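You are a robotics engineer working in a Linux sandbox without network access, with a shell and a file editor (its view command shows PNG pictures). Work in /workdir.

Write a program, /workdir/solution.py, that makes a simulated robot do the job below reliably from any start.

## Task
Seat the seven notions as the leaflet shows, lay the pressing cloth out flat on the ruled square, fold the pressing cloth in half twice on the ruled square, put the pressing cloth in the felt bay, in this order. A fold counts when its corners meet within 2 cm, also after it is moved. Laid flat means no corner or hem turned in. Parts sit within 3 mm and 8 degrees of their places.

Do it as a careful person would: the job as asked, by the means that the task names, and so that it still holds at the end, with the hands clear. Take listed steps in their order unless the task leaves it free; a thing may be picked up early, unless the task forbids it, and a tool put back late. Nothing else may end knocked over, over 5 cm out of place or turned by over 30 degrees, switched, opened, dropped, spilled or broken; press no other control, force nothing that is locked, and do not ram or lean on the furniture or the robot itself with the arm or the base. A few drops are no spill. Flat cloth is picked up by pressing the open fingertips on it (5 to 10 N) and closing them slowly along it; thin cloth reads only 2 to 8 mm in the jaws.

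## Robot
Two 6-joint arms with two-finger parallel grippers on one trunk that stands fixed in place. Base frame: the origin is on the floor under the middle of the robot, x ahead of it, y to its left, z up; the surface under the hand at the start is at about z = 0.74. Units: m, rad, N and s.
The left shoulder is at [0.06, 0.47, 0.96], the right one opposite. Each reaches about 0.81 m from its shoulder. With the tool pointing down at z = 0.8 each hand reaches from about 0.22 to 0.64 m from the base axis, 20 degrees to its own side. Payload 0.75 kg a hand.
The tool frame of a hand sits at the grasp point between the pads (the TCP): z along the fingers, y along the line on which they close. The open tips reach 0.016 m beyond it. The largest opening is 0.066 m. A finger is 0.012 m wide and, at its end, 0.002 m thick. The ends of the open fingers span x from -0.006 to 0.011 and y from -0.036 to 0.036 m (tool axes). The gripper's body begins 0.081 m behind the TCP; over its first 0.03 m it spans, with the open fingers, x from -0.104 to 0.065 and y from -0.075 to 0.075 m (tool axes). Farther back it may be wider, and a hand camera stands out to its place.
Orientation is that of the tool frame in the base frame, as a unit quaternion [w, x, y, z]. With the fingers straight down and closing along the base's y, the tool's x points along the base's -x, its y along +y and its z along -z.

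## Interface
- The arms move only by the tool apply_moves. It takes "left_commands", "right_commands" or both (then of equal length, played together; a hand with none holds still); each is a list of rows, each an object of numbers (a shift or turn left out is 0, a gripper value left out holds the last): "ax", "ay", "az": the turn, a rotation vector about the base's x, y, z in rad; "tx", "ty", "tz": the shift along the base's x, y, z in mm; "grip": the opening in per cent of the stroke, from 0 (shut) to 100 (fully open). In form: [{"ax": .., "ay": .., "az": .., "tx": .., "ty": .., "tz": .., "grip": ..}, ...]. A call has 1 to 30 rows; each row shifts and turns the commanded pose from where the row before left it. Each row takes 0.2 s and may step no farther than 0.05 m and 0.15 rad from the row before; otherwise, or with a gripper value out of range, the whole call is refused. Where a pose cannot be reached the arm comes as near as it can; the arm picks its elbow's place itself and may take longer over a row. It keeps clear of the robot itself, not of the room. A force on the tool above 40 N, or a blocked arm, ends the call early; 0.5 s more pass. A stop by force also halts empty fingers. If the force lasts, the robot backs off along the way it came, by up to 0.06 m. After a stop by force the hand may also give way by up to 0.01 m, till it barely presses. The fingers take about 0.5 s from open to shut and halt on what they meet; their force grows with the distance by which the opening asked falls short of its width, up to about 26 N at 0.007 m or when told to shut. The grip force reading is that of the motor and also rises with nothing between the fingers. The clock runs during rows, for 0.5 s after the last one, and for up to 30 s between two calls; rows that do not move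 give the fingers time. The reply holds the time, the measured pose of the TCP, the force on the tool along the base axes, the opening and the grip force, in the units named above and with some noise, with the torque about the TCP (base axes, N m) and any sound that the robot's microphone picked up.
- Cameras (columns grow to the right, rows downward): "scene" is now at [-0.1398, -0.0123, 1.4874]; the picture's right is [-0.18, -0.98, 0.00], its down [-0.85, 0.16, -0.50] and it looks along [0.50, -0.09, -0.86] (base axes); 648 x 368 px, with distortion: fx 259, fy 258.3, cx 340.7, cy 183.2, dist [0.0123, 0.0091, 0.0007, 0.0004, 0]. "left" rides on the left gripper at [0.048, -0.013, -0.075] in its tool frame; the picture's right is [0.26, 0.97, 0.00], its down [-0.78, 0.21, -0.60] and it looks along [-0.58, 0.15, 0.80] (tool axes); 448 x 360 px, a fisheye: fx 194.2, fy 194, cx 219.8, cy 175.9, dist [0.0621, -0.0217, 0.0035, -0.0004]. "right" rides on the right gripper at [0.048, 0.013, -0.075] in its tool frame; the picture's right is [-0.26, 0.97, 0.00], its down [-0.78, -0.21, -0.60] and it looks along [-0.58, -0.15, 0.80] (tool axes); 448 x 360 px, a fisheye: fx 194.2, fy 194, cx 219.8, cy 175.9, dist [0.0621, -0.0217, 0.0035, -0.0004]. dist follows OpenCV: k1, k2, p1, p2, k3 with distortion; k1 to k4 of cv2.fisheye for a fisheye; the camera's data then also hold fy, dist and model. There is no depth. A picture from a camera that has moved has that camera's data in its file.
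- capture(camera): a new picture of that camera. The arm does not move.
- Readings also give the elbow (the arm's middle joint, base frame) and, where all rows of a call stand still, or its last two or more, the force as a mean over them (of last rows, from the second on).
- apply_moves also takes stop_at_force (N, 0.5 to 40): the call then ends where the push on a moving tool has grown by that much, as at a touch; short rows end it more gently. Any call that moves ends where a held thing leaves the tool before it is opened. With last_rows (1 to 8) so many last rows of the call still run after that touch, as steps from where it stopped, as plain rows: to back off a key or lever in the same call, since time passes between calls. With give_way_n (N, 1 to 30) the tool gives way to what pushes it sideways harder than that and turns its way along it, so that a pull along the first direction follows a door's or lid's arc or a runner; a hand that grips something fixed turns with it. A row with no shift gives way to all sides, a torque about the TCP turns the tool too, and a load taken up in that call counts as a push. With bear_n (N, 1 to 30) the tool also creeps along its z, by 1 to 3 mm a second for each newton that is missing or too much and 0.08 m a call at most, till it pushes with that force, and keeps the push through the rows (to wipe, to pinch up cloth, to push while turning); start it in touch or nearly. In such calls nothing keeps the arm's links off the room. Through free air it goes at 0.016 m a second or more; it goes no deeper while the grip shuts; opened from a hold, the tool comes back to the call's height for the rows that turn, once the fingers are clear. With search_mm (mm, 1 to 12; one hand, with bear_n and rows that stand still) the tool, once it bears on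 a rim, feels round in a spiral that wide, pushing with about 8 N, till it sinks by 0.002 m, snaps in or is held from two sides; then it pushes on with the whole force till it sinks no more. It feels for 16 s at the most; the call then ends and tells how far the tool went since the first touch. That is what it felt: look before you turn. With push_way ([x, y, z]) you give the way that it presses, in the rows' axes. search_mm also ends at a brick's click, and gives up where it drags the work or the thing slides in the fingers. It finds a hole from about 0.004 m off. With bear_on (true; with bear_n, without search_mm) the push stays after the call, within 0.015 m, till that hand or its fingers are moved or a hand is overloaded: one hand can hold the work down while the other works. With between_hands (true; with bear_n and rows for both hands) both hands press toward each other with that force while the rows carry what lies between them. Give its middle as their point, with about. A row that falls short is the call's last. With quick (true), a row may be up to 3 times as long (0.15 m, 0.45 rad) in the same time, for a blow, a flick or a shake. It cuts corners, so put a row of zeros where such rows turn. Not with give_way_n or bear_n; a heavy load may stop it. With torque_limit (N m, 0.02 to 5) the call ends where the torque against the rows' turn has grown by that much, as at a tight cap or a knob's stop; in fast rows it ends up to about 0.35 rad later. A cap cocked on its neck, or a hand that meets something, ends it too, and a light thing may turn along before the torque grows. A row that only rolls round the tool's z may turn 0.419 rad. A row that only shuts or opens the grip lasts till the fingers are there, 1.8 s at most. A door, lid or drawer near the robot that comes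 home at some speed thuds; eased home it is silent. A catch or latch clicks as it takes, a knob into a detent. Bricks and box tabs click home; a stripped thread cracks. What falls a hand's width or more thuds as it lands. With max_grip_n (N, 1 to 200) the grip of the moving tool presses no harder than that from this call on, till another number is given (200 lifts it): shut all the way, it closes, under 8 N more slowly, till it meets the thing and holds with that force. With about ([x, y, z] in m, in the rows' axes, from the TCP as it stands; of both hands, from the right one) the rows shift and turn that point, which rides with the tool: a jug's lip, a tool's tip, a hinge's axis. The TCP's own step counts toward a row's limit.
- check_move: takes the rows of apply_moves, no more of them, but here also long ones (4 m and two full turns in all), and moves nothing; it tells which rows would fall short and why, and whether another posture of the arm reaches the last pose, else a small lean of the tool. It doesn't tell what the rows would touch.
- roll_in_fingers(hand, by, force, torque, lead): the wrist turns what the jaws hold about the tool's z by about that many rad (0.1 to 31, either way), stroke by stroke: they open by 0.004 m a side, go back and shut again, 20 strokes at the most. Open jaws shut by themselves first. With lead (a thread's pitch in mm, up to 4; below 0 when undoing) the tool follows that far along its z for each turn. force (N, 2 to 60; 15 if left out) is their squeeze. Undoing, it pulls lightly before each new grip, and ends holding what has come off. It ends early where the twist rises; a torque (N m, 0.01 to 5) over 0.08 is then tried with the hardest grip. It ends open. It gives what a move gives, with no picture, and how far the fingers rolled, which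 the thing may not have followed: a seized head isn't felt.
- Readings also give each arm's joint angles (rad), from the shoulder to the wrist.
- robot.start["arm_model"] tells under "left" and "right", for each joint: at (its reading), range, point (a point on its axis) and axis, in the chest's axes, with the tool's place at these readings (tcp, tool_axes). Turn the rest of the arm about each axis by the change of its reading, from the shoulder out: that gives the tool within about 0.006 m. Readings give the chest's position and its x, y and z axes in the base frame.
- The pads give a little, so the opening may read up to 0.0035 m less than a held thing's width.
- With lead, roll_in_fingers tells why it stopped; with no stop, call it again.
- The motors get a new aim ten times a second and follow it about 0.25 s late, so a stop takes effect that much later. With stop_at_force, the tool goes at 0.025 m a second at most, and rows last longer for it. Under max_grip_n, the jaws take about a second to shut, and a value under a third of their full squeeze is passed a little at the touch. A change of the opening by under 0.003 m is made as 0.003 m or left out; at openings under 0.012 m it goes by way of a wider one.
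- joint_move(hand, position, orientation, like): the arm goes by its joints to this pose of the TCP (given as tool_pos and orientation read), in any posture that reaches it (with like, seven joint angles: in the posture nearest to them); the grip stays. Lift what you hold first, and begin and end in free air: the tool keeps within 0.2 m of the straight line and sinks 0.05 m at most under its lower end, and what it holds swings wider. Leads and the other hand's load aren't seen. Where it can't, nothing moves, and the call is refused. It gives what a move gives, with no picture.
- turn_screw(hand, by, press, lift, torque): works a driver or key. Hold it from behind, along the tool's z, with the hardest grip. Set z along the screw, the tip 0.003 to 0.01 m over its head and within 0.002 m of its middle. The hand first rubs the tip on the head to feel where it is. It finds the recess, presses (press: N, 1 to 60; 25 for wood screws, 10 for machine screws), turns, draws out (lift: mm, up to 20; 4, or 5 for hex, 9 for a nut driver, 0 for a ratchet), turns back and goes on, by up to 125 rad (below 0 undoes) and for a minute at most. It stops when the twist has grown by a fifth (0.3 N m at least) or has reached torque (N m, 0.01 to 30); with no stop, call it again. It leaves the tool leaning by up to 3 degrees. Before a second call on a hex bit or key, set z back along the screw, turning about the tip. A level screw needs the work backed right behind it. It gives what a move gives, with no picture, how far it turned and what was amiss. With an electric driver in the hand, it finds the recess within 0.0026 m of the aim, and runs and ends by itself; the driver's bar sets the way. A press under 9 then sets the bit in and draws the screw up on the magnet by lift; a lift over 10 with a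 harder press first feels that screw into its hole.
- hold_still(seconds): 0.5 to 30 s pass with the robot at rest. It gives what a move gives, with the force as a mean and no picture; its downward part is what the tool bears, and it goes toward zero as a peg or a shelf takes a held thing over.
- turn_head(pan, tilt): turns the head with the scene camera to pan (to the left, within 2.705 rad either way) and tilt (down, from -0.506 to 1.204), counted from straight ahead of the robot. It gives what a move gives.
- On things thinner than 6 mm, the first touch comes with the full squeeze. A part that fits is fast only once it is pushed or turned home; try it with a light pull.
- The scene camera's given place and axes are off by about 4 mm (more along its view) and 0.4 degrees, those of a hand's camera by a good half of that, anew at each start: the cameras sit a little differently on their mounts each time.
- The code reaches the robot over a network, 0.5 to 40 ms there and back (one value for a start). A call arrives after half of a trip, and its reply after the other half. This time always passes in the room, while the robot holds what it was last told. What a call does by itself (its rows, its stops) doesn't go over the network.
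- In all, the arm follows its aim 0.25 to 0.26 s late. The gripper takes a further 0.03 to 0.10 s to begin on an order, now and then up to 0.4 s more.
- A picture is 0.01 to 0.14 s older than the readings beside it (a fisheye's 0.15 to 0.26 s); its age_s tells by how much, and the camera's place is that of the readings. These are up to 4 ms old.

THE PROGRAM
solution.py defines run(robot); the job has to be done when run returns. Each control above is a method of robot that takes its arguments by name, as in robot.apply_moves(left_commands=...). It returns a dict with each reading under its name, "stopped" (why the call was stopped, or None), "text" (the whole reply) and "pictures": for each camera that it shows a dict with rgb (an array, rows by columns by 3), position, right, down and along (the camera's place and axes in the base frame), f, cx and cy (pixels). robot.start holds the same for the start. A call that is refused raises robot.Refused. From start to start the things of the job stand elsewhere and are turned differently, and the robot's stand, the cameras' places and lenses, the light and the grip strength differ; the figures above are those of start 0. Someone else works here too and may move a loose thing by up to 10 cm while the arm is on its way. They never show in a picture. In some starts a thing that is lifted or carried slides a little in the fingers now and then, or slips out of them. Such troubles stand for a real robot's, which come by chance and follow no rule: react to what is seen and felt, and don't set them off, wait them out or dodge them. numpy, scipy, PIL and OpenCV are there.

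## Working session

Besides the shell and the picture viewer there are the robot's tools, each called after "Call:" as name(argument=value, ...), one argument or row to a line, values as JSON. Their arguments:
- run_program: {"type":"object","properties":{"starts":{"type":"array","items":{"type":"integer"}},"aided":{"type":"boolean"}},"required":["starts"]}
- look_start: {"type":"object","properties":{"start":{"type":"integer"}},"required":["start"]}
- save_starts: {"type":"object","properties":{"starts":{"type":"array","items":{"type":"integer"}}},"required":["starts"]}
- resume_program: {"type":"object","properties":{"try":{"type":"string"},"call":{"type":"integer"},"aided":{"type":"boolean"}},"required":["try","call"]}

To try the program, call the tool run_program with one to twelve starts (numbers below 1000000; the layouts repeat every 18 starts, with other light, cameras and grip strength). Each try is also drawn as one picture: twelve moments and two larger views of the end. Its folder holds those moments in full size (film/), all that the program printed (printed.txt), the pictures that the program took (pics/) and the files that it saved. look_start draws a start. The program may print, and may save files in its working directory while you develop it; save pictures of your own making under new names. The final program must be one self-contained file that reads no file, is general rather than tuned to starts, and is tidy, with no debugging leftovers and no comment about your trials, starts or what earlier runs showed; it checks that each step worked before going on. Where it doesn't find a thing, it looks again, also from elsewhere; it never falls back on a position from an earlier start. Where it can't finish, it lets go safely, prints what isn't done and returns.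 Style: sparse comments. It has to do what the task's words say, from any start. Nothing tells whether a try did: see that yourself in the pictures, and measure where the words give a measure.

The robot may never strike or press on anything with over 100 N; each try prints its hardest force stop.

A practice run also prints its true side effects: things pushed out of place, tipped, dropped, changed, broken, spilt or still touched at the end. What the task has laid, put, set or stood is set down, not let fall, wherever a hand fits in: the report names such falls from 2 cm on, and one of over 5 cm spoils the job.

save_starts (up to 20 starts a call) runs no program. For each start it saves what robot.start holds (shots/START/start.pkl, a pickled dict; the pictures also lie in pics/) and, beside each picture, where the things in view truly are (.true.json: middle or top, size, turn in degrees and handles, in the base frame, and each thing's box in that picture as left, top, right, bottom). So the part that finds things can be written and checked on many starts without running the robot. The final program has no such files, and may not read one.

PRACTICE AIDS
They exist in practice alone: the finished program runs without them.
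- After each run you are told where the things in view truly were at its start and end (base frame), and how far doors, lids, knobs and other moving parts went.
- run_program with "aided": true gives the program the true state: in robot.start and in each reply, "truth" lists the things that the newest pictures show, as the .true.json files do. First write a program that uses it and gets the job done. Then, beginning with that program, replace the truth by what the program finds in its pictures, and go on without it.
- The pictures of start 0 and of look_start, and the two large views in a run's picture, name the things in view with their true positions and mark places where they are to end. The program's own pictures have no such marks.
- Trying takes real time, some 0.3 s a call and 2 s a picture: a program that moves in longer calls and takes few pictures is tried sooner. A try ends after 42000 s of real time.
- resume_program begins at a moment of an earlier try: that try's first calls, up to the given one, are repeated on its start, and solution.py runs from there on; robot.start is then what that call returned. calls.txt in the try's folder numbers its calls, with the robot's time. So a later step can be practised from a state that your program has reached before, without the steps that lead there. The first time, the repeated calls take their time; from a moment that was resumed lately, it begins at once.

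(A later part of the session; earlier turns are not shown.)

Call:
run_program(
  starts=[162,163,164,165,166,167,168,169,170,171,176,177],
  aided=true,
)

```text
start 162: the program ran to its end; ended at 660 s after 365 calls; force stops 0; side effects: none; picture: runs/217_start162/film.png
truly, at the start (base frame, m): blue cotton reel middle [0.363, 0.155, 0.764], turned 179.0 degrees; red cotton reel middle [0.37, 0.352, 0.764], turned -89.0 degrees; black cotton reel middle [0.392, 0.268, 0.764], turned 78.0 degrees; tailors thimble middle [0.297, 0.219, 0.755], turned 163.0 degrees; round tape measure middle [0.281, 0.357, 0.755], turned 74.0 degrees; little pincushion middle [0.293, 0.271, 0.763], turned -150.0 degrees; chalk pen middle [0.311, 0.174, 0.776], turned 47.0 degrees; pressing cloth middle [0.52, 0.341, 0.756], its own corners [[0.473, 0.446, 0.741], [0.46, 0.3, 0.74], [0.578, 0.287, 0.741], [0.589, 0.436, 0.741]], 30% lying open; ruled square top [0.4, -0.08, 0.74], turned -90.0 degrees; felt bay top [0.475, -0.415, 0.748], turned -90.0 degrees; pink notions tray middle [0.323, 0.255, 0.746], turned -89.0 degrees; patched orange t-shirt middle [0.756, 0.321, 0.778], its own corners (two of the hem, then the upper outer ends) [[0.786, 0.298, 0.745], [0.728, 0.309, 0.745], [0.661, 0.288, 0.745], [0.806, 0.364, 0.745]], the middle of its top edge [0.721, 0.325, 0.804], 17% lying open; mending basket middle [0.745, 0.315, 0.767], turned -90.0 degrees
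truly, at the end (base frame, m): blue cotton reel middle [0.363, 0.155, 0.764], turned 179.0 degrees; red cotton reel middle [0.37, 0.352, 0.764], turned -89.0 degrees; black cotton reel middle [0.392, 0.268, 0.764], turned 78.0 degrees; tailors thimble middle [0.294, 0.221, 0.755], turned 163.0 degrees; round tape measure middle [0.281, 0.357, 0.755], turned 74.0 degrees; little pincushion middle [0.293, 0.271, 0.763], turned -150.0 degrees; chalk pen middle [0.35, 0.195, 0.752], turned -14.0 degrees; pressing cloth middle [0.268, -0.057, 0.751], its own corners [[0.316, 0.02, 0.753], [0.288, 0.014, 0.741], [0.261, -0.17, 0.741], [0.262, -0.18, 0.741]], 22% lying open; ruled square top [0.4, -0.08, 0.74], turned -90.0 degrees; felt bay top [0.475, -0.415, 0.748], turned -90.0 degrees; wooden fitting tray middle [0.41, -0.415, 0.758], turned -90.0 degrees; pink notions tray middle [0.323, 0.255, 0.746], turned -89.0 degrees
158 turn [3, 7] | 205 f2 NO [8, 17] | 217 turn [7, 15] | 265 f2 NO [7, 10] | 294 f2 NO [3, 7] | 365 flat NO [10, 31]

  A | arch 0,0,-1 | pull 10,3,-2 t-27,-29 w2.1 | 
  B | arch 12,-3,1 | pull 10,-1,-4 t-21,-23 w2.1 | 
  A | arch 1,2,3

start 163: the program ran to its end; ended at 599 s after 315 calls; force stops 0; side effects: none; picture: runs/217_start163/film.png
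truly, at the start (base frame, m): blue cotton reel middle [0.292, 0.123, 0.764], turned 109.0 degrees; red cotton reel middle [0.392, 0.319, 0.764], turned -97.0 degrees; black cotton reel middle [0.354, 0.274, 0.764], turned 96.0 degrees; tailors thimble middle [0.338, 0.137, 0.755], turned -102.0 degrees; round tape measure middle [0.301, 0.314, 0.755], turned -97.0 degrees; little pincushion middle [0.29, 0.23, 0.763], turned -97.0 degrees; chalk pen middle [0.244, 0.203, 0.776], turned -31.0 degrees; pressing cloth middle [0.519, 0.291, 0.756], its own corners [[0.473, 0.396, 0.741], [0.46, 0.25, 0.74], [0.578, 0.237, 0.741], [0.589, 0.386, 0.741]], 30% lying open; ruled square top [0.4, -0.13, 0.74], turned -90.0 degrees; felt bay top [0.475, -0.465, 0.748], turned -90.0 degrees; pink notions tray middle [0.33, 0.23, 0.746], turned -97.0 degrees; leaflet middle [0.694, -0.098, 0.873], turned -96.0 degrees
truly, at the end (base frame, m): blue cotton reel middle [0.287, 0.145, 0.763], turned 167.0 degrees; red cotton reel middle [0.395, 0.337, 0.764], turned -98.0 degrees; black cotton reel middle [0.357, 0.293, 0.764], turned 95.0 degrees; tailors thimble middle [0.339, 0.157, 0.755], turned -103.0 degrees; round tape measure middle [0.304, 0.334, 0.755], turned -98.0 degrees; little pincushion middle [0.292, 0.25, 0.763], turned -98.0 degrees; chalk pen middle [0.246, 0.224, 0.776], turned -32.0 degrees; pressing cloth middle [0.472, -0.452, 0.751], its own corners [[0.545, -0.388, 0.75], [0.544, -0.389, 0.749], [0.553, -0.396, 0.754], [0.553, -0.381, 0.75]], 28% lying open; ruled square top [0.4, -0.13, 0.74], turned -90.0 degrees; felt bay top [0.475, -0.465, 0.748], turned -90.0 degrees; wooden fitting tray middle [0.41, -0.465, 0.758], turned -90.0 degrees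; pink notions tray middle [0.333, 0.25, 0.746], turned -98.0 degrees
216 turn [3, 13] | 315 stowed [15]

  B | arch -1,1,0 | pull 5,-6,-9 t-26,-18 w2.0 | F2 1:3,2,-1 3:5,-7,2 2:-2,-6,4 G11 | Q 1:-2,2,-2 3:7,7,1 2:8,-1,4 G12 | h -2,1 8,5 8,-2 w2.4 | up -2,2 8,5 7,-2 | over -1,-1 8,6 8,-8 | down -1,-1 8,7 8,-8 | BAY 1:-1,-1,-1 3:8,7,0 2:8,-8,4 G16

start 164: the program ran to its end; ended at 120 s after 76 calls; force stops 0; side effects: none; picture: runs/217_start164/film.png
truly, at the start (base frame, m): blue cotton reel middle [0.504, 0.128, 0.76], turned -159.0 degrees; red cotton reel middle [0.417, 0.139, 0.764], turned 53.0 degrees; black cotton reel middle [0.287, 0.176, 0.764], turned 87.0 degrees; tailors thimble middle [0.336, 0.159, 0.755], turned -97.0 degrees; round tape measure middle [0.391, 0.29, 0.755], turned 160.0 degrees; little pincushion middle [0.298, 0.286, 0.763], turned 33.0 degrees; chalk pen middle [0.301, 0.13, 0.776], turned -168.0 degrees; pressing cloth middle [0.57, 0.291, 0.756], its own corners [[0.523, 0.396, 0.741], [0.51, 0.25, 0.74], [0.628, 0.237, 0.741], [0.639, 0.386, 0.741]], 30% lying open; ruled square top [0.45, -0.13, 0.74], turned -90.0 degrees; felt bay top [0.525, -0.465, 0.748], turned -90.0 degrees; pink notions tray middle [0.362, 0.234, 0.746], turned -92.0 degrees; patched orange t-shirt middle [0.806, 0.271, 0.778], its own corners (two of the hem, then the upper outer ends) [[0.836, 0.248, 0.745], [0.778, 0.259, 0.745], [0.711, 0.238, 0.745], [0.856, 0.314, 0.745]], the middle of its top edge [0.771, 0.275, 0.804], 17% lying open; mending basket middle [0.795, 0.265, 0.767], turned -90.0 degrees
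truly, at the end (base frame, m): blue cotton reel middle [0.492, 0.108, 0.76], turned 163.0 degrees; red cotton reel middle [0.417, 0.139, 0.764], turned 53.0 degrees; black cotton reel middle [0.287, 0.176, 0.764], turned 87.0 degrees; tailors thimble middle [0.336, 0.159, 0.755], turned -97.0 degrees; round tape measure middle [0.391, 0.29, 0.755], turned 160.0 degrees; little pincushion middle [0.298, 0.286, 0.763], turned 33.0 degrees; chalk pen middle [0.301, 0.13, 0.776], turned -168.0 degrees; pressing cloth middle [0.473, -0.134, 0.748], its own corners [[0.503, 0.048, 0.741], [0.422, -0.135, 0.741], [0.497, -0.243, 0.748], [0.602, -0.06, 0.741]], 52% lying open; ruled square top [0.45, -0.13, 0.74], turned -90.0 degrees; felt bay top [0.525, -0.465, 0.748], turned -90.0 degrees; wooden fitting tray middle [0.46, -0.465, 0.758], turned -90.0 degrees; pink notions tray middle [0.362, 0.234, 0.746], turned -92.0 degrees


FAILED the cloth could not be brought onto the ruled square

start 165: the program ran to its end; ended at 573 s after 294 calls; force stops 0; side effects: none; picture: runs/217_start165/film.png
truly, at the start (base frame, m): blue cotton reel middle [0.334, 0.115, 0.764], turned -46.0 degrees; red cotton reel middle [0.314, 0.236, 0.764], turned -20.0 degrees; black cotton reel middle [0.345, 0.179, 0.764], turned -22.0 degrees; tailors thimble middle [0.392, 0.264, 0.755], turned -48.0 degrees; round tape measure middle [0.455, 0.065, 0.751], turned -150.0 degrees; little pincushion middle [0.266, 0.125, 0.763], turned 104.0 degrees; chalk pen middle [0.252, 0.062, 0.776], turned -48.0 degrees; pressing cloth middle [0.519, 0.241, 0.756], its own corners [[0.473, 0.346, 0.741], [0.46, 0.2, 0.74], [0.578, 0.187, 0.741], [0.589, 0.336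, 0.741]], 30% lying open; ruled square top [0.4, -0.18, 0.74], turned -90.0 degrees; felt bay top [0.475, -0.515, 0.748], turned -90.0 degrees; pink notions tray middle [0.312, 0.165, 0.746], turned -90.0 degrees; leaflet middle [0.701, -0.162, 0.873], turned -93.0 degrees
truly, at the end (base frame, m): blue cotton reel middle [0.334, 0.115, 0.764], turned -46.0 degrees; red cotton reel middle [0.314, 0.236, 0.764], turned -20.0 degrees; black cotton reel middle [0.345, 0.179, 0.764], turned -22.0 degrees; tailors thimble middle [0.392, 0.264, 0.755], turned -48.0 degrees; round tape measure middle [0.444, 0.042, 0.751], turned -157.0 degrees; little pincushion middle [0.266, 0.125, 0.763], turned 104.0 degrees; chalk pen middle [0.252, 0.062, 0.776], turned -48.0 degrees; pressing cloth middle [0.473, -0.523, 0.752], its own corners [[0.546, -0.456, 0.75], [0.543, -0.462, 0.749], [0.549, -0.454, 0.758], [0.545, -0.441, 0.751]], 28% lying open; ruled square top [0.4, -0.18, 0.74], turned -90.0 degrees; felt bay top [0.475, -0.515, 0.748], turned -90.0 degrees; wooden fitting tray middle [0.41, -0.515, 0.758], turned -90.0 degrees; pink notions tray middle [0.312, 0.165, 0.746], turned -90.0 degrees
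181 turn [1, 10] | 193 turn [1, 9] | 294 stowed [21]

  B | arch -1,0,-2 | pull 10,3,-22 t-36,-22 w1.8 | F2 1:-4,1,-5 3:11,4,1 2:9,24,3 G28 | Q 1:0,-5,-3 3:-4,10,1 2:-11,5,7 G18 | h -1,-5 -4,11 -8,6 w2.9 | up -2,-5 -2,12 -2,5 | over -3,-6 0,14 3,1 | down -3,-6 -1,14 3,1 | BAY 1:-3,-6,-1 3:-1,15,1 2:3,2,8 G21

start 166: the program ran to its end; ended at 871 s after 499 calls; force stops 0; side effects: none; picture: runs/217_start166/film.png
truly, at the start (base frame, m): blue cotton reel middle [0.434, 0.161, 0.764], turned 82.0 degrees; red cotton reel middle [0.382, 0.104, 0.764], turned 111.0 degrees; black cotton reel middle [0.446, 0.226, 0.764], turned 150.0 degrees; tailors thimble middle [0.295, 0.111, 0.755], turned 57.0 degrees; round tape measure middle [0.352, 0.318, 0.755], turned 94.0 degrees; little pincushion middle [0.322, 0.226, 0.763], turned 37.0 degrees; chalk pen middle [0.349, 0.177, 0.776], turned -177.0 degrees; pressing cloth middle [0.57, 0.291, 0.756], its own corners [[0.523, 0.396, 0.741], [0.51, 0.25, 0.74], [0.628, 0.237, 0.741], [0.639, 0.386, 0.741]], 30% lying open; ruled square top [0.45, -0.13, 0.74], turned -90.0 degrees; felt bay top [0.525, -0.465, 0.748], turned -90.0 degrees; pink notions tray middle [0.375, 0.215, 0.746], turned -90.0 degrees
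truly, at the end (base frame, m): blue cotton reel middle [0.434, 0.161, 0.764], turned 82.0 degrees; red cotton reel middle [0.391, 0.101, 0.764], turned 111.0 degrees; black cotton reel middle [0.446, 0.226, 0.764], turned 150.0 degrees; tailors thimble middle [0.295, 0.122, 0.755], turned 56.0 degrees; round tape measure middle [0.352, 0.318, 0.755], turned 94.0 degrees; little pincushion middle [0.322, 0.226, 0.763], turned 37.0 degrees; chalk pen middle [0.349, 0.177, 0.776], turned -177.0 degrees; pressing cloth middle [0.526, -0.479, 0.752], its own corners [[0.602, -0.412, 0.755], [0.6, -0.414, 0.749], [0.61, -0.425, 0.756], [0.613, -0.432, 0.753]], 27% lying open; ruled square top [0.45, -0.13, 0.74], turned -90.0 degrees; felt bay top [0.525, -0.465, 0.748], turned -90.0 degrees; wooden fitting tray middle [0.46, -0.465, 0.758], turned -90.0 degrees; pink notions tray middle [0.375, 0.215, 0.746], turned -90.0 degrees
169 turn [3, 10] | 217 f2 NO [6, 10] | 229 turn [7, 7] | 275 f2 NO [5, 8] | 287 turn [4, 7] | 335 f2 NO [7, 7] | 347 turn [3, 7] | 393 f2 NO [7, 8] | 499 stowed [22]

  A | arch -19,3,0 | pull 0,6,-28 t-32,-20 w1.4 | 
  B | arch 1,6,0 | pull -7,0,-40 t-28,-20 w1.4 | 
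  A | arch -21,2,-4 | pull -10,1,-30 t-22,-16 w1.4 | 
  B | arch 2,-1,0 | pull -17,1,-39 t-16,-17 w1.4 | 
  A | arch -21,1,0 | pull -11,0,-6 t-9,-24 w2.2 | F2 1:0,2,-6 3:-22,-12,-2 2:-5,-4,8 G26 | Q 1:-1,-1,-6 3:16,-17,-2 2:7,-6,4 G24 | h -1,-1 15,-16 7,-4 w2.9 | up -1,-2 10,-21 6,-6 | over -1,-3 11,-20 9,-11 | down -2,-2 11,-19 8,-12 | BAY 1:-2,-2,-6 3:11,-20,-2 2:8,-13,1 G23

start 167: the program ran to its end; ended at 612 s after 330 calls; force stops 0; side effects: none; picture: runs/217_start167/film.png
truly, at the start (base frame, m): blue cotton reel middle [0.321, 0.177, 0.764], turned 115.0 degrees; red cotton reel middle [0.451, 0.204, 0.76], turned -140.0 degrees; black cotton reel middle [0.345, 0.337, 0.764], turned -41.0 degrees; tailors thimble middle [0.394, 0.25, 0.755], turned -153.0 degrees; round tape measure middle [0.272, 0.31, 0.755], turned -87.0 degrees; little pincushion middle [0.252, 0.217, 0.763], turned -31.0 degrees; chalk pen middle [0.322, 0.26, 0.776], turned -27.0 degrees; pressing cloth middle [0.519, 0.341, 0.756], its own corners [[0.473, 0.446, 0.741], [0.46, 0.3, 0.74], [0.577, 0.287, 0.741], [0.589, 0.436, 0.741]], 30% lying open; ruled square top [0.4, -0.08, 0.74], turned -90.0 degrees; felt bay top [0.475, -0.415, 0.748], turned -90.0 degrees; pink notions tray middle [0.316, 0.232, 0.746], turned -87.0 degrees; patched orange t-shirt middle [0.756, 0.321, 0.778], its own corners (two of the hem, then the upper outer ends) [[0.786, 0.298, 0.745], [0.728, 0.309, 0.745], [0.661, 0.289, 0.745], [0.806, 0.364, 0.745]], the middle of its top edge [0.721, 0.325, 0.804], 17% lying open; mending basket middle [0.745, 0.315, 0.767], turned -90.0 degrees
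truly, at the end (base frame, m): blue cotton reel middle [0.32, 0.178, 0.764], turned 115.0 degrees; red cotton reel middle [0.438, 0.181, 0.76], turned -178.0 degrees; black cotton reel middle [0.345, 0.337, 0.764], turned -41.0 degrees; tailors thimble middle [0.394, 0.25, 0.755], turned -153.0 degrees; round tape measure middle [0.271, 0.31, 0.755], turned -87.0 degrees; little pincushion middle [0.251, 0.217, 0.763], turned -31.0 degrees; chalk pen middle [0.321, 0.26, 0.776], turned -27.0 degrees; pressing cloth middle [0.482, -0.43, 0.752], its own corners [[0.559, -0.357, 0.749], [0.555, -0.363, 0.749], [0.567, -0.383, 0.75], [0.569, -0.376, 0.749]], 28% lying open; ruled square top [0.4, -0.08, 0.74], turned -90.0 degrees; felt bay top [0.475, -0.415, 0.748], turned -90.0 degrees; wooden fitting tray middle [0.41, -0.415, 0.758], turned -90.0 degrees; pink notions tray middle [0.315, 0.233, 0.746], turned -87.0 degrees
227 turn [1, 3] | 330 stowed [27]

  A | arch 4,0,-1 | pull 11,0,-6 t-14,-23 w2.1 | F2 1:-2,3,0 3:-14,-11,0 2:-23,-10,3 G25 | Q 1:-3,-4,0 3:14,-12,0 2:13,-20,1 G24 | h -2,-4 14,-13 13,-20 w2.3 | up -4,-4 9,-16 6,-22 | over -4,-5 10,-18 8,-25 | down -4,-5 10,-17 9,-24 | BAY 1:-4,-6,0 3:10,-19,0 2:8,-26,1 G27

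start 168: the program ran to its end; ended at 764 s after 420 calls; force stops 0; side effects: none; picture: runs/217_start168/film.png
truly, at the start (base frame, m): blue cotton reel middle [0.438, 0.187, 0.76], turned -99.0 degrees; red cotton reel middle [0.347, 0.37, 0.764], turned 47.0 degrees; black cotton reel middle [0.375, 0.297, 0.764], turned -90.0 degrees; tailors thimble middle [0.299, 0.167, 0.755], turned -105.0 degrees; round tape measure middle [0.279, 0.324, 0.755], turned -69.0 degrees; little pincushion middle [0.313, 0.25, 0.763], turned -54.0 degrees; chalk pen middle [0.242, 0.157, 0.776], turned -7.0 degrees; pressing cloth middle [0.52, 0.341, 0.756], its own corners [[0.473, 0.446, 0.741], [0.46, 0.3, 0.74], [0.578, 0.287, 0.741], [0.589, 0.436, 0.741]], 30% lying open; ruled square top [0.4, -0.08, 0.74], turned -90.0 degrees; felt bay top [0.475, -0.415, 0.748], turned -90.0 degrees; pink notions tray middle [0.325, 0.265, 0.746], turned -90.0 degrees; patched orange t-shirt middle [0.756, 0.321, 0.778], its own corners (two of the hem, then the upper outer ends) [[0.786, 0.298, 0.745], [0.728, 0.309, 0.745], [0.661, 0.288, 0.745], [0.806, 0.364, 0.745]], the middle of its top edge [0.721, 0.325, 0.804], 17% lying open; mending basket middle [0.745, 0.315, 0.767], turned -90.0 degrees
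truly, at the end (base frame, m): blue cotton reel middle [0.437, 0.186, 0.76], turned -102.0 degrees; red cotton reel middle [0.347, 0.37, 0.764], turned 47.0 degrees; black cotton reel middle [0.375, 0.297, 0.764], turned -90.0 degrees; tailors thimble middle [0.299, 0.167, 0.755], turned -105.0 degrees; round tape measure middle [0.279, 0.324, 0.755], turned -69.0 degrees; little pincushion middle [0.313, 0.25, 0.763], turned -54.0 degrees; chalk pen middle [0.243, 0.159, 0.776], turned 16.0 degrees; pressing cloth middle [0.474, -0.413, 0.753], its own corners [[0.551, -0.339, 0.749], [0.543, -0.339, 0.749], [0.563, -0.374, 0.753], [0.547, -0.345, 0.761]], 28% lying open; ruled square top [0.4, -0.08, 0.74], turned -90.0 degrees; felt bay top [0.475, -0.415, 0.748], turned -90.0 degrees; wooden fitting tray middle [0.41, -0.415, 0.758], turned -90.0 degrees; pink notions tray middle [0.325, 0.265, 0.746], turned -90.0 degrees
156 turn [4, 6] | 200 f2 NO [7, 32] | 247 f2 NO [6, 8] | 293 f2 NO [7, 11] | 305 turn [7, 11] | 317 turn [7, 11] | 420 stowed [40]

  A | arch -15,1,-3 | pull 0,-33,-1 t-24,9 w0.0 | 
  B | arch 5,-19,0 | pull 1,-8,-1 t-18,-6 w0.0 | 
  A | arch 1,-5,-3 | pull 11,-2,-31 t-32,-19 w1.6 | 
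  B | arch 2,-3,-1 | pull 13,7,3 t-31,-18 w2.0 | F2 1:2,10,0 3:4,5,13 2:-10,1,5 G17 | Q 1:-10,3,0 3:-4,5,7 2:-5,-4,7 G11 | h -9,3 -4,5 -2,-7 w8.0 | up -10,2 -4,1 3,-16 | over -7,0 -3,-6 13,-36 | down -7,-1 -3,-6 13,-35 | BAY 1:-8,0,0 3:-4,-6,12 2:12,-35,4 G41

start 169: the program ran to its end; ended at 542 s after 306 calls; force stops 1, the hardest at 41 N; side effects: none; picture: runs/217_start169/film.png
truly, at the start (base frame, m): blue cotton reel middle [0.395, 0.175, 0.764], turned -127.0 degrees; red cotton reel middle [0.454, 0.154, 0.76], turned 123.0 degrees; black cotton reel middle [0.283, 0.157, 0.764], turned -37.0 degrees; tailors thimble middle [0.269, 0.211, 0.755], turned -139.0 degrees; round tape measure middle [0.269, 0.373, 0.755], turned -46.0 degrees; little pincushion middle [0.379, 0.358, 0.763], turned 43.0 degrees; chalk pen middle [0.339, 0.217, 0.776], turned 12.0 degrees; pressing cloth middle [0.52, 0.341, 0.756], its own corners [[0.473, 0.446, 0.741], [0.46, 0.3, 0.74], [0.578, 0.287, 0.741], [0.589, 0.436, 0.741]], 30% lying open; ruled square top [0.4, -0.08, 0.74], turned -90.0 degrees; felt bay top [0.475, -0.415, 0.748], turned -90.0 degrees; pink notions tray middle [0.325, 0.265, 0.746], turned -90.0 degrees; patched orange t-shirt middle [0.756, 0.321, 0.778], its own corners (two of the hem, then the upper outer ends) [[0.786, 0.298, 0.745], [0.728, 0.309, 0.745], [0.661, 0.288, 0.745], [0.806, 0.364, 0.745]], the middle of its top edge [0.721, 0.325, 0.804], 17% lying open; mending basket middle [0.745, 0.315, 0.767], turned -90.0 degrees; leaflet middle [0.746, -0.087, 0.873], turned -104.0 degrees
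truly, at the end (base frame, m): blue cotton reel middle [0.372, 0.196, 0.764], turned -133.0 degrees; red cotton reel middle [0.44, 0.141, 0.76], turned 98.0 degrees; black cotton reel middle [0.284, 0.212, 0.759], turned -126.0 degrees; tailors thimble middle [0.25, 0.244, 0.755], turned -145.0 degrees; round tape measure middle [0.265, 0.405, 0.755], turned -52.0 degrees; little pincushion middle [0.372, 0.378, 0.763], turned 36.0 degrees; chalk pen middle [0.318, 0.243, 0.776], turned 7.0 degrees; pressing cloth middle [0.482, -0.407, 0.752], its own corners [[0.562, -0.339, 0.752], [0.557, -0.35, 0.749], [0.569, -0.356, 0.754], [0.571, -0.356, 0.753]], 28% lying open; ruled square top [0.4, -0.08, 0.74], turned -90.0 degrees; felt bay top [0.475, -0.415, 0.748], turned -90.0 degrees; wooden fitting tray middle [0.41, -0.415, 0.758], turned -90.0 degrees; pink notions tray middle [0.309, 0.293, 0.746], turned -96.0 degrees; folded blue t-shirt middle [0.705, -0.47, 0.771], turned -89.0 degrees
154 turn [7, 8] | 202 f2 NO [3, 7] | 306 stowed [19]

  B | arch 2,-2,1 | pull -1,4,-18 t-34,-7 w1.4 | 
  A | arch 0,2,-2 | pull 8,2,1 t-23,-27 w2.0 | F2 1:-10,4,-1 3:-7,-9,8 2:-14,-10,5 G18 | Q 1:-4,-10,0 3:9,-8,2 2:5,-9,3 G13 | h -6,-9 8,-9 3,-9 w3.1 | up -5,-10 8,-10 5,-10 | over -4,-12 10,-18 7,-18 | down -5,-12 9,-18 7,-18 | BAY 1:-5,-11,-3 3:9,-17,1 2:7,-17,2 G19

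start 170: the program ran to its end; ended at 516 s after 279 calls; force stops 0; side effects: none; picture: runs/217_start170/film.png
truly, at the start (base frame, m): blue cotton reel middle [0.347, 0.258, 0.764], turned 149.0 degrees; red cotton reel middle [0.293, 0.188, 0.764], turned -59.0 degrees; black cotton reel middle [0.379, 0.058, 0.764], turned 39.0 degrees; tailors thimble middle [0.23, 0.088, 0.755], turned 109.0 degrees; round tape measure middle [0.383, 0.192, 0.755], turned -9.0 degrees; little pincushion middle [0.337, 0.126, 0.763], turned 24.0 degrees; chalk pen middle [0.23, 0.18, 0.776], turned 42.0 degrees; pressing cloth middle [0.519, 0.241, 0.756], its own corners [[0.473, 0.346, 0.741], [0.46, 0.2, 0.74], [0.578, 0.187, 0.741], [0.589, 0.336, 0.741]], 30% lying open; ruled square top [0.4, -0.18, 0.74], turned -90.0 degrees; felt bay top [0.475, -0.515, 0.748], turned -90.0 degrees; pink notions tray middle [0.312, 0.165, 0.746], turned -94.0 degrees
truly, at the end (base frame, m): blue cotton reel middle [0.347, 0.258, 0.764], turned 149.0 degrees; red cotton reel middle [0.293, 0.188, 0.764], turned -59.0 degrees; black cotton reel middle [0.369, 0.046, 0.764], turned 46.0 degrees; tailors thimble middle [0.229, 0.088, 0.755], turned 109.0 degrees; round tape measure middle [0.383, 0.192, 0.755], turned -9.0 degrees; little pincushion middle [0.337, 0.126, 0.763], turned 24.0 degrees; chalk pen middle [0.23, 0.179, 0.776], turned 42.0 degrees; pressing cloth middle [0.476, -0.523, 0.752], its own corners [[0.542, -0.453, 0.753], [0.54, -0.452, 0.749], [0.558, -0.46, 0.752], [0.553, -0.457, 0.752]], 28% lying open; ruled square top [0.4, -0.18, 0.74], turned -90.0 degrees; felt bay top [0.475, -0.515, 0.748], turned -90.0 degrees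; wooden fitting tray middle [0.41, -0.515, 0.758], turned -90.0 degrees; pink notions tray middle [0.311, 0.165, 0.746], turned -94.0 degrees
162 turn [4, 9] | 174 turn [4, 11] | 279 stowed [19]

  A | arch 2,-1,0 | pull -2,0,-3 t-17,-21 w1.9 | F2 1:3,1,-4 3:-2,-13,0 2:-1,-12,0 G15 | Q 1:-1,3,-4 3:13,-1,0 2:15,-4,0 G18 | h -1,2 12,-2 15,-5 w2.3 | up -1,2 12,-3 16,-7 | over 0,1 12,-4 17,-7 | down -1,1 11,-3 16,-6 | BAY 1:-2,1,-4 3:11,-4,-1 2:16,-7,-1 G20

start 171: the program ran to its end; ended at 181 s after 101 calls; force stops 0; side effects: none; picture: runs/217_start171/film.png
truly, at the start (base frame, m): blue cotton reel middle [0.303, 0.128, 0.764], turned -158.0 degrees; red cotton reel middle [0.288, 0.179, 0.764], turned -172.0 degrees; black cotton reel middle [0.456, 0.111, 0.76], turned 163.0 degrees; tailors thimble middle [0.356, 0.145, 0.755], turned -172.0 degrees; round tape measure middle [0.292, 0.275, 0.755], turned 129.0 degrees; little pincushion middle [0.381, 0.22, 0.763], turned 144.0 degrees; chalk pen middle [0.242, 0.127, 0.776], turned -17.0 degrees; pressing cloth middle [0.519, 0.291, 0.756], its own corners [[0.473, 0.396, 0.741], [0.46, 0.25, 0.74], [0.578, 0.237, 0.741], [0.589, 0.386, 0.741]], 30% lying open; ruled square top [0.4, -0.13, 0.74], turned -90.0 degrees; felt bay top [0.475, -0.465, 0.748], turned -90.0 degrees; pink notions tray middle [0.31, 0.209, 0.746], turned -92.0 degrees; leaflet middle [0.715, -0.148, 0.873], turned -90.0 degrees
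truly, at the end (base frame, m): blue cotton reel middle [0.303, 0.128, 0.764], turned -158.0 degrees; red cotton reel middle [0.288, 0.179, 0.764], turned -172.0 degrees; black cotton reel middle [0.427, 0.068, 0.76], turned 69.0 degrees; tailors thimble middle [0.356, 0.145, 0.755], turned -172.0 degrees; round tape measure middle [0.292, 0.275, 0.755], turned 129.0 degrees; little pincushion middle [0.381, 0.22, 0.763], turned 144.0 degrees; chalk pen middle [0.242, 0.127, 0.776], turned -17.0 degrees; pressing cloth middle [0.381, -0.092, 0.747], its own corners [[0.455, 0.057, 0.741], [0.295, -0.096, 0.741], [0.412, -0.262, 0.741], [0.492, -0.01, 0.741]], 64% lying open; ruled square top [0.4, -0.13, 0.74], turned -90.0 degrees; felt bay top [0.475, -0.465, 0.748], turned -90.0 degrees; pink notions tray middle [0.31, 0.209, 0.746], turned -92.0 degrees; leaflet middle [0.715, -0.148, 0.873], turned -90.0 degrees; wooden fitting tray middle [0.41, -0.465, 0.758], turned -90.0 degrees; mending basket middle [0.745, 0.265, 0.767], turned -90.0 degrees; patched orange t-shirt middle [0.756, 0.271, 0.778], its own corners (two of the hem, then the upper outer ends) [[0.786, 0.248, 0.745], [0.728, 0.259, 0.745], [0.661, 0.239, 0.745], [0.806, 0.314, 0.745]], the middle of its top edge [0.721, 0.275, 0.804], 17% lying open
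89 hang NO [76] | 101 hang NO [76]

start 176: the program ran to its end; ended at 794 s after 441 calls; force stops 0; side effects: none; picture: runs/217_start176/film.png
truly, at the start (base frame, m): blue cotton reel middle [0.342, 0.06, 0.764], turned -137.0 degrees; red cotton reel middle [0.307, 0.25, 0.764], turned -177.0 degrees; black cotton reel middle [0.238, 0.152, 0.764], turned 111.0 degrees; tailors thimble middle [0.436, 0.11, 0.751], turned 168.0 degrees; round tape measure middle [0.253, 0.268, 0.755], turned 0.0 degrees; little pincushion middle [0.327, 0.124, 0.763], turned 93.0 degrees; chalk pen middle [0.319, 0.181, 0.776], turned 94.0 degrees; pressing cloth middle [0.52, 0.241, 0.756], its own corners [[0.473, 0.346, 0.741], [0.46, 0.2, 0.74], [0.578, 0.187, 0.741], [0.589, 0.336, 0.741]], 30% lying open; ruled square top [0.4, -0.18, 0.74], turned -90.0 degrees; felt bay top [0.475, -0.515, 0.748], turned -90.0 degrees; pink notions tray middle [0.313, 0.165, 0.746], turned -93.0 degrees; leaflet middle [0.714, -0.144, 0.873], turned -89.0 degrees; patched orange t-shirt middle [0.756, 0.221, 0.778], its own corners (two of the hem, then the upper outer ends) [[0.786, 0.198, 0.745], [0.728, 0.209, 0.745], [0.661, 0.188, 0.745], [0.806, 0.264, 0.745]], the middle of its top edge [0.721, 0.225, 0.804], 17% lying open; mending basket middle [0.745, 0.215, 0.767], turned -90.0 degrees; wooden fitting tray middle [0.41, -0.515, 0.758], turned -90.0 degrees
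truly, at the end (base frame, m): blue cotton reel middle [0.352, 0.055, 0.764], turned -135.0 degrees; red cotton reel middle [0.307, 0.25, 0.764], turned -177.0 degrees; black cotton reel middle [0.238, 0.152, 0.764], turned 111.0 degrees; tailors thimble middle [0.42, 0.088, 0.751], turned 135.0 degrees; round tape measure middle [0.253, 0.268, 0.755], turned 0.0 degrees; little pincushion middle [0.327, 0.124, 0.763], turned 93.0 degrees; chalk pen middle [0.319, 0.181, 0.776], turned 94.0 degrees; pressing cloth middle [0.477, -0.505, 0.752], its own corners [[0.56, -0.435, 0.749], [0.556, -0.445, 0.749], [0.553, -0.45, 0.76], [0.558, -0.446, 0.756]], 27% lying open; ruled square top [0.4, -0.18, 0.74], turned -90.0 degrees; felt bay top [0.475, -0.515, 0.748], turned -90.0 degrees; wooden fitting tray middle [0.41, -0.515, 0.758], turned -90.0 degrees; pink notions tray middle [0.313, 0.165, 0.746], turned -93.0 degrees
164 turn [7, 9] | 176 turn [7, 8] | 223 f2 NO [6, 8] | 235 turn [4, 8] | 283 f2 NO [5, 5] | 295 turn [5, 5] | 340 f2 NO [6, 8] | 441 stowed [19]

  B | arch 7,4,2 | pull 0,15,-21 t-25,-27 w2.2 | 
  A | arch 9,1,-1 | pull -3,-2,-48 t-31,-22 w1.6 | 
  B | arch 4,1,-4 | pull -3,3,-39 t-28,-22 w1.6 | 
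  A | arch 1,4,-2 | pull 10,13,-5 t-20,-24 w2.2 | F2 1:-8,4,0 3:2,5,9 2:-6,16,7 G18 | Q 1:-1,-9,0 3:-4,1,8 2:-19,-1,7 G21 | h -2,-9 -5,1 -18,-1 w2.2 | up -3,-9 -3,-4 -12,-6 | over -4,-9 -1,-11 -7,-16 | down -4,-9 -2,-10 -7,-15 | BAY 1:-4,-10,0 3:-2,-11,7 2:-7,-15,11 G20

start 177: the program ran to its end; ended at 517 s after 271 calls; force stops 0; side effects: none; picture: runs/217_start177/film.png
truly, at the start (base frame, m): blue cotton reel middle [0.278, 0.15, 0.764], turned 31.0 degrees; red cotton reel middle [0.398, 0.274, 0.764], turned 117.0 degrees; black cotton reel middle [0.455, 0.068, 0.76], turned 137.0 degrees; tailors thimble middle [0.401, 0.071, 0.755], turned 141.0 degrees; round tape measure middle [0.256, 0.274, 0.755], turned 7.0 degrees; little pincushion middle [0.371, 0.196, 0.763], turned 99.0 degrees; chalk pen middle [0.309, 0.085, 0.776], turned -94.0 degrees; pressing cloth middle [0.519, 0.241, 0.756], its own corners [[0.473, 0.346, 0.741], [0.46, 0.2, 0.74], [0.578, 0.187, 0.741], [0.589, 0.336, 0.741]], 30% lying open; ruled square top [0.4, -0.18, 0.74], turned -90.0 degrees; felt bay top [0.475, -0.515, 0.748], turned -90.0 degrees; pink notions tray middle [0.325, 0.165, 0.746], turned -90.0 degrees
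truly, at the end (base frame, m): blue cotton reel middle [0.275, 0.15, 0.764], turned 30.0 degrees; red cotton reel middle [0.397, 0.272, 0.764], turned 116.0 degrees; black cotton reel middle [0.453, -0.017, 0.755], turned -49.0 degrees; tailors thimble middle [0.397, 0.069, 0.755], turned 140.0 degrees; round tape measure middle [0.255, 0.275, 0.755], turned 6.0 degrees; little pincushion middle [0.369, 0.195, 0.763], turned 98.0 degrees; chalk pen middle [0.305, 0.085, 0.776], turned -95.0 degrees; pressing cloth middle [0.476, -0.527, 0.752], its own corners [[0.554, -0.458, 0.757], [0.544, -0.459, 0.749], [0.556, -0.468, 0.757], [0.556, -0.464, 0.756]], 27% lying open; ruled square top [0.4, -0.18, 0.74], turned -90.0 degrees; felt bay top [0.475, -0.515, 0.748], turned -90.0 degrees; wooden fitting tray middle [0.41, -0.515, 0.758], turned -90.0 degrees; pink notions tray middle [0.322, 0.165, 0.746], turned -91.0 degrees
157 turn [4, 17] | 169 turn [4, 17] | 271 stowed [17]

  B | arch 2,-1,0 | pull 12,2,-3 t-22,-17 w2.3 | F2 1:1,12,-8 3:-4,-2,0 2:-9,-2,0 G19 | Q 1:-11,-1,-8 3:2,-3,0 2:3,-8,0 G18 | h -11,-2 3,-4 3,-9 w2.7 | up -11,1 2,-4 1,-8 | over -11,-1 1,-7 1,-11 | down -10,-1 2,-6 2,-10 | BAY 1:-10,-1,-8 3:2,-6,-1 2:2,-10,0 G17
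```

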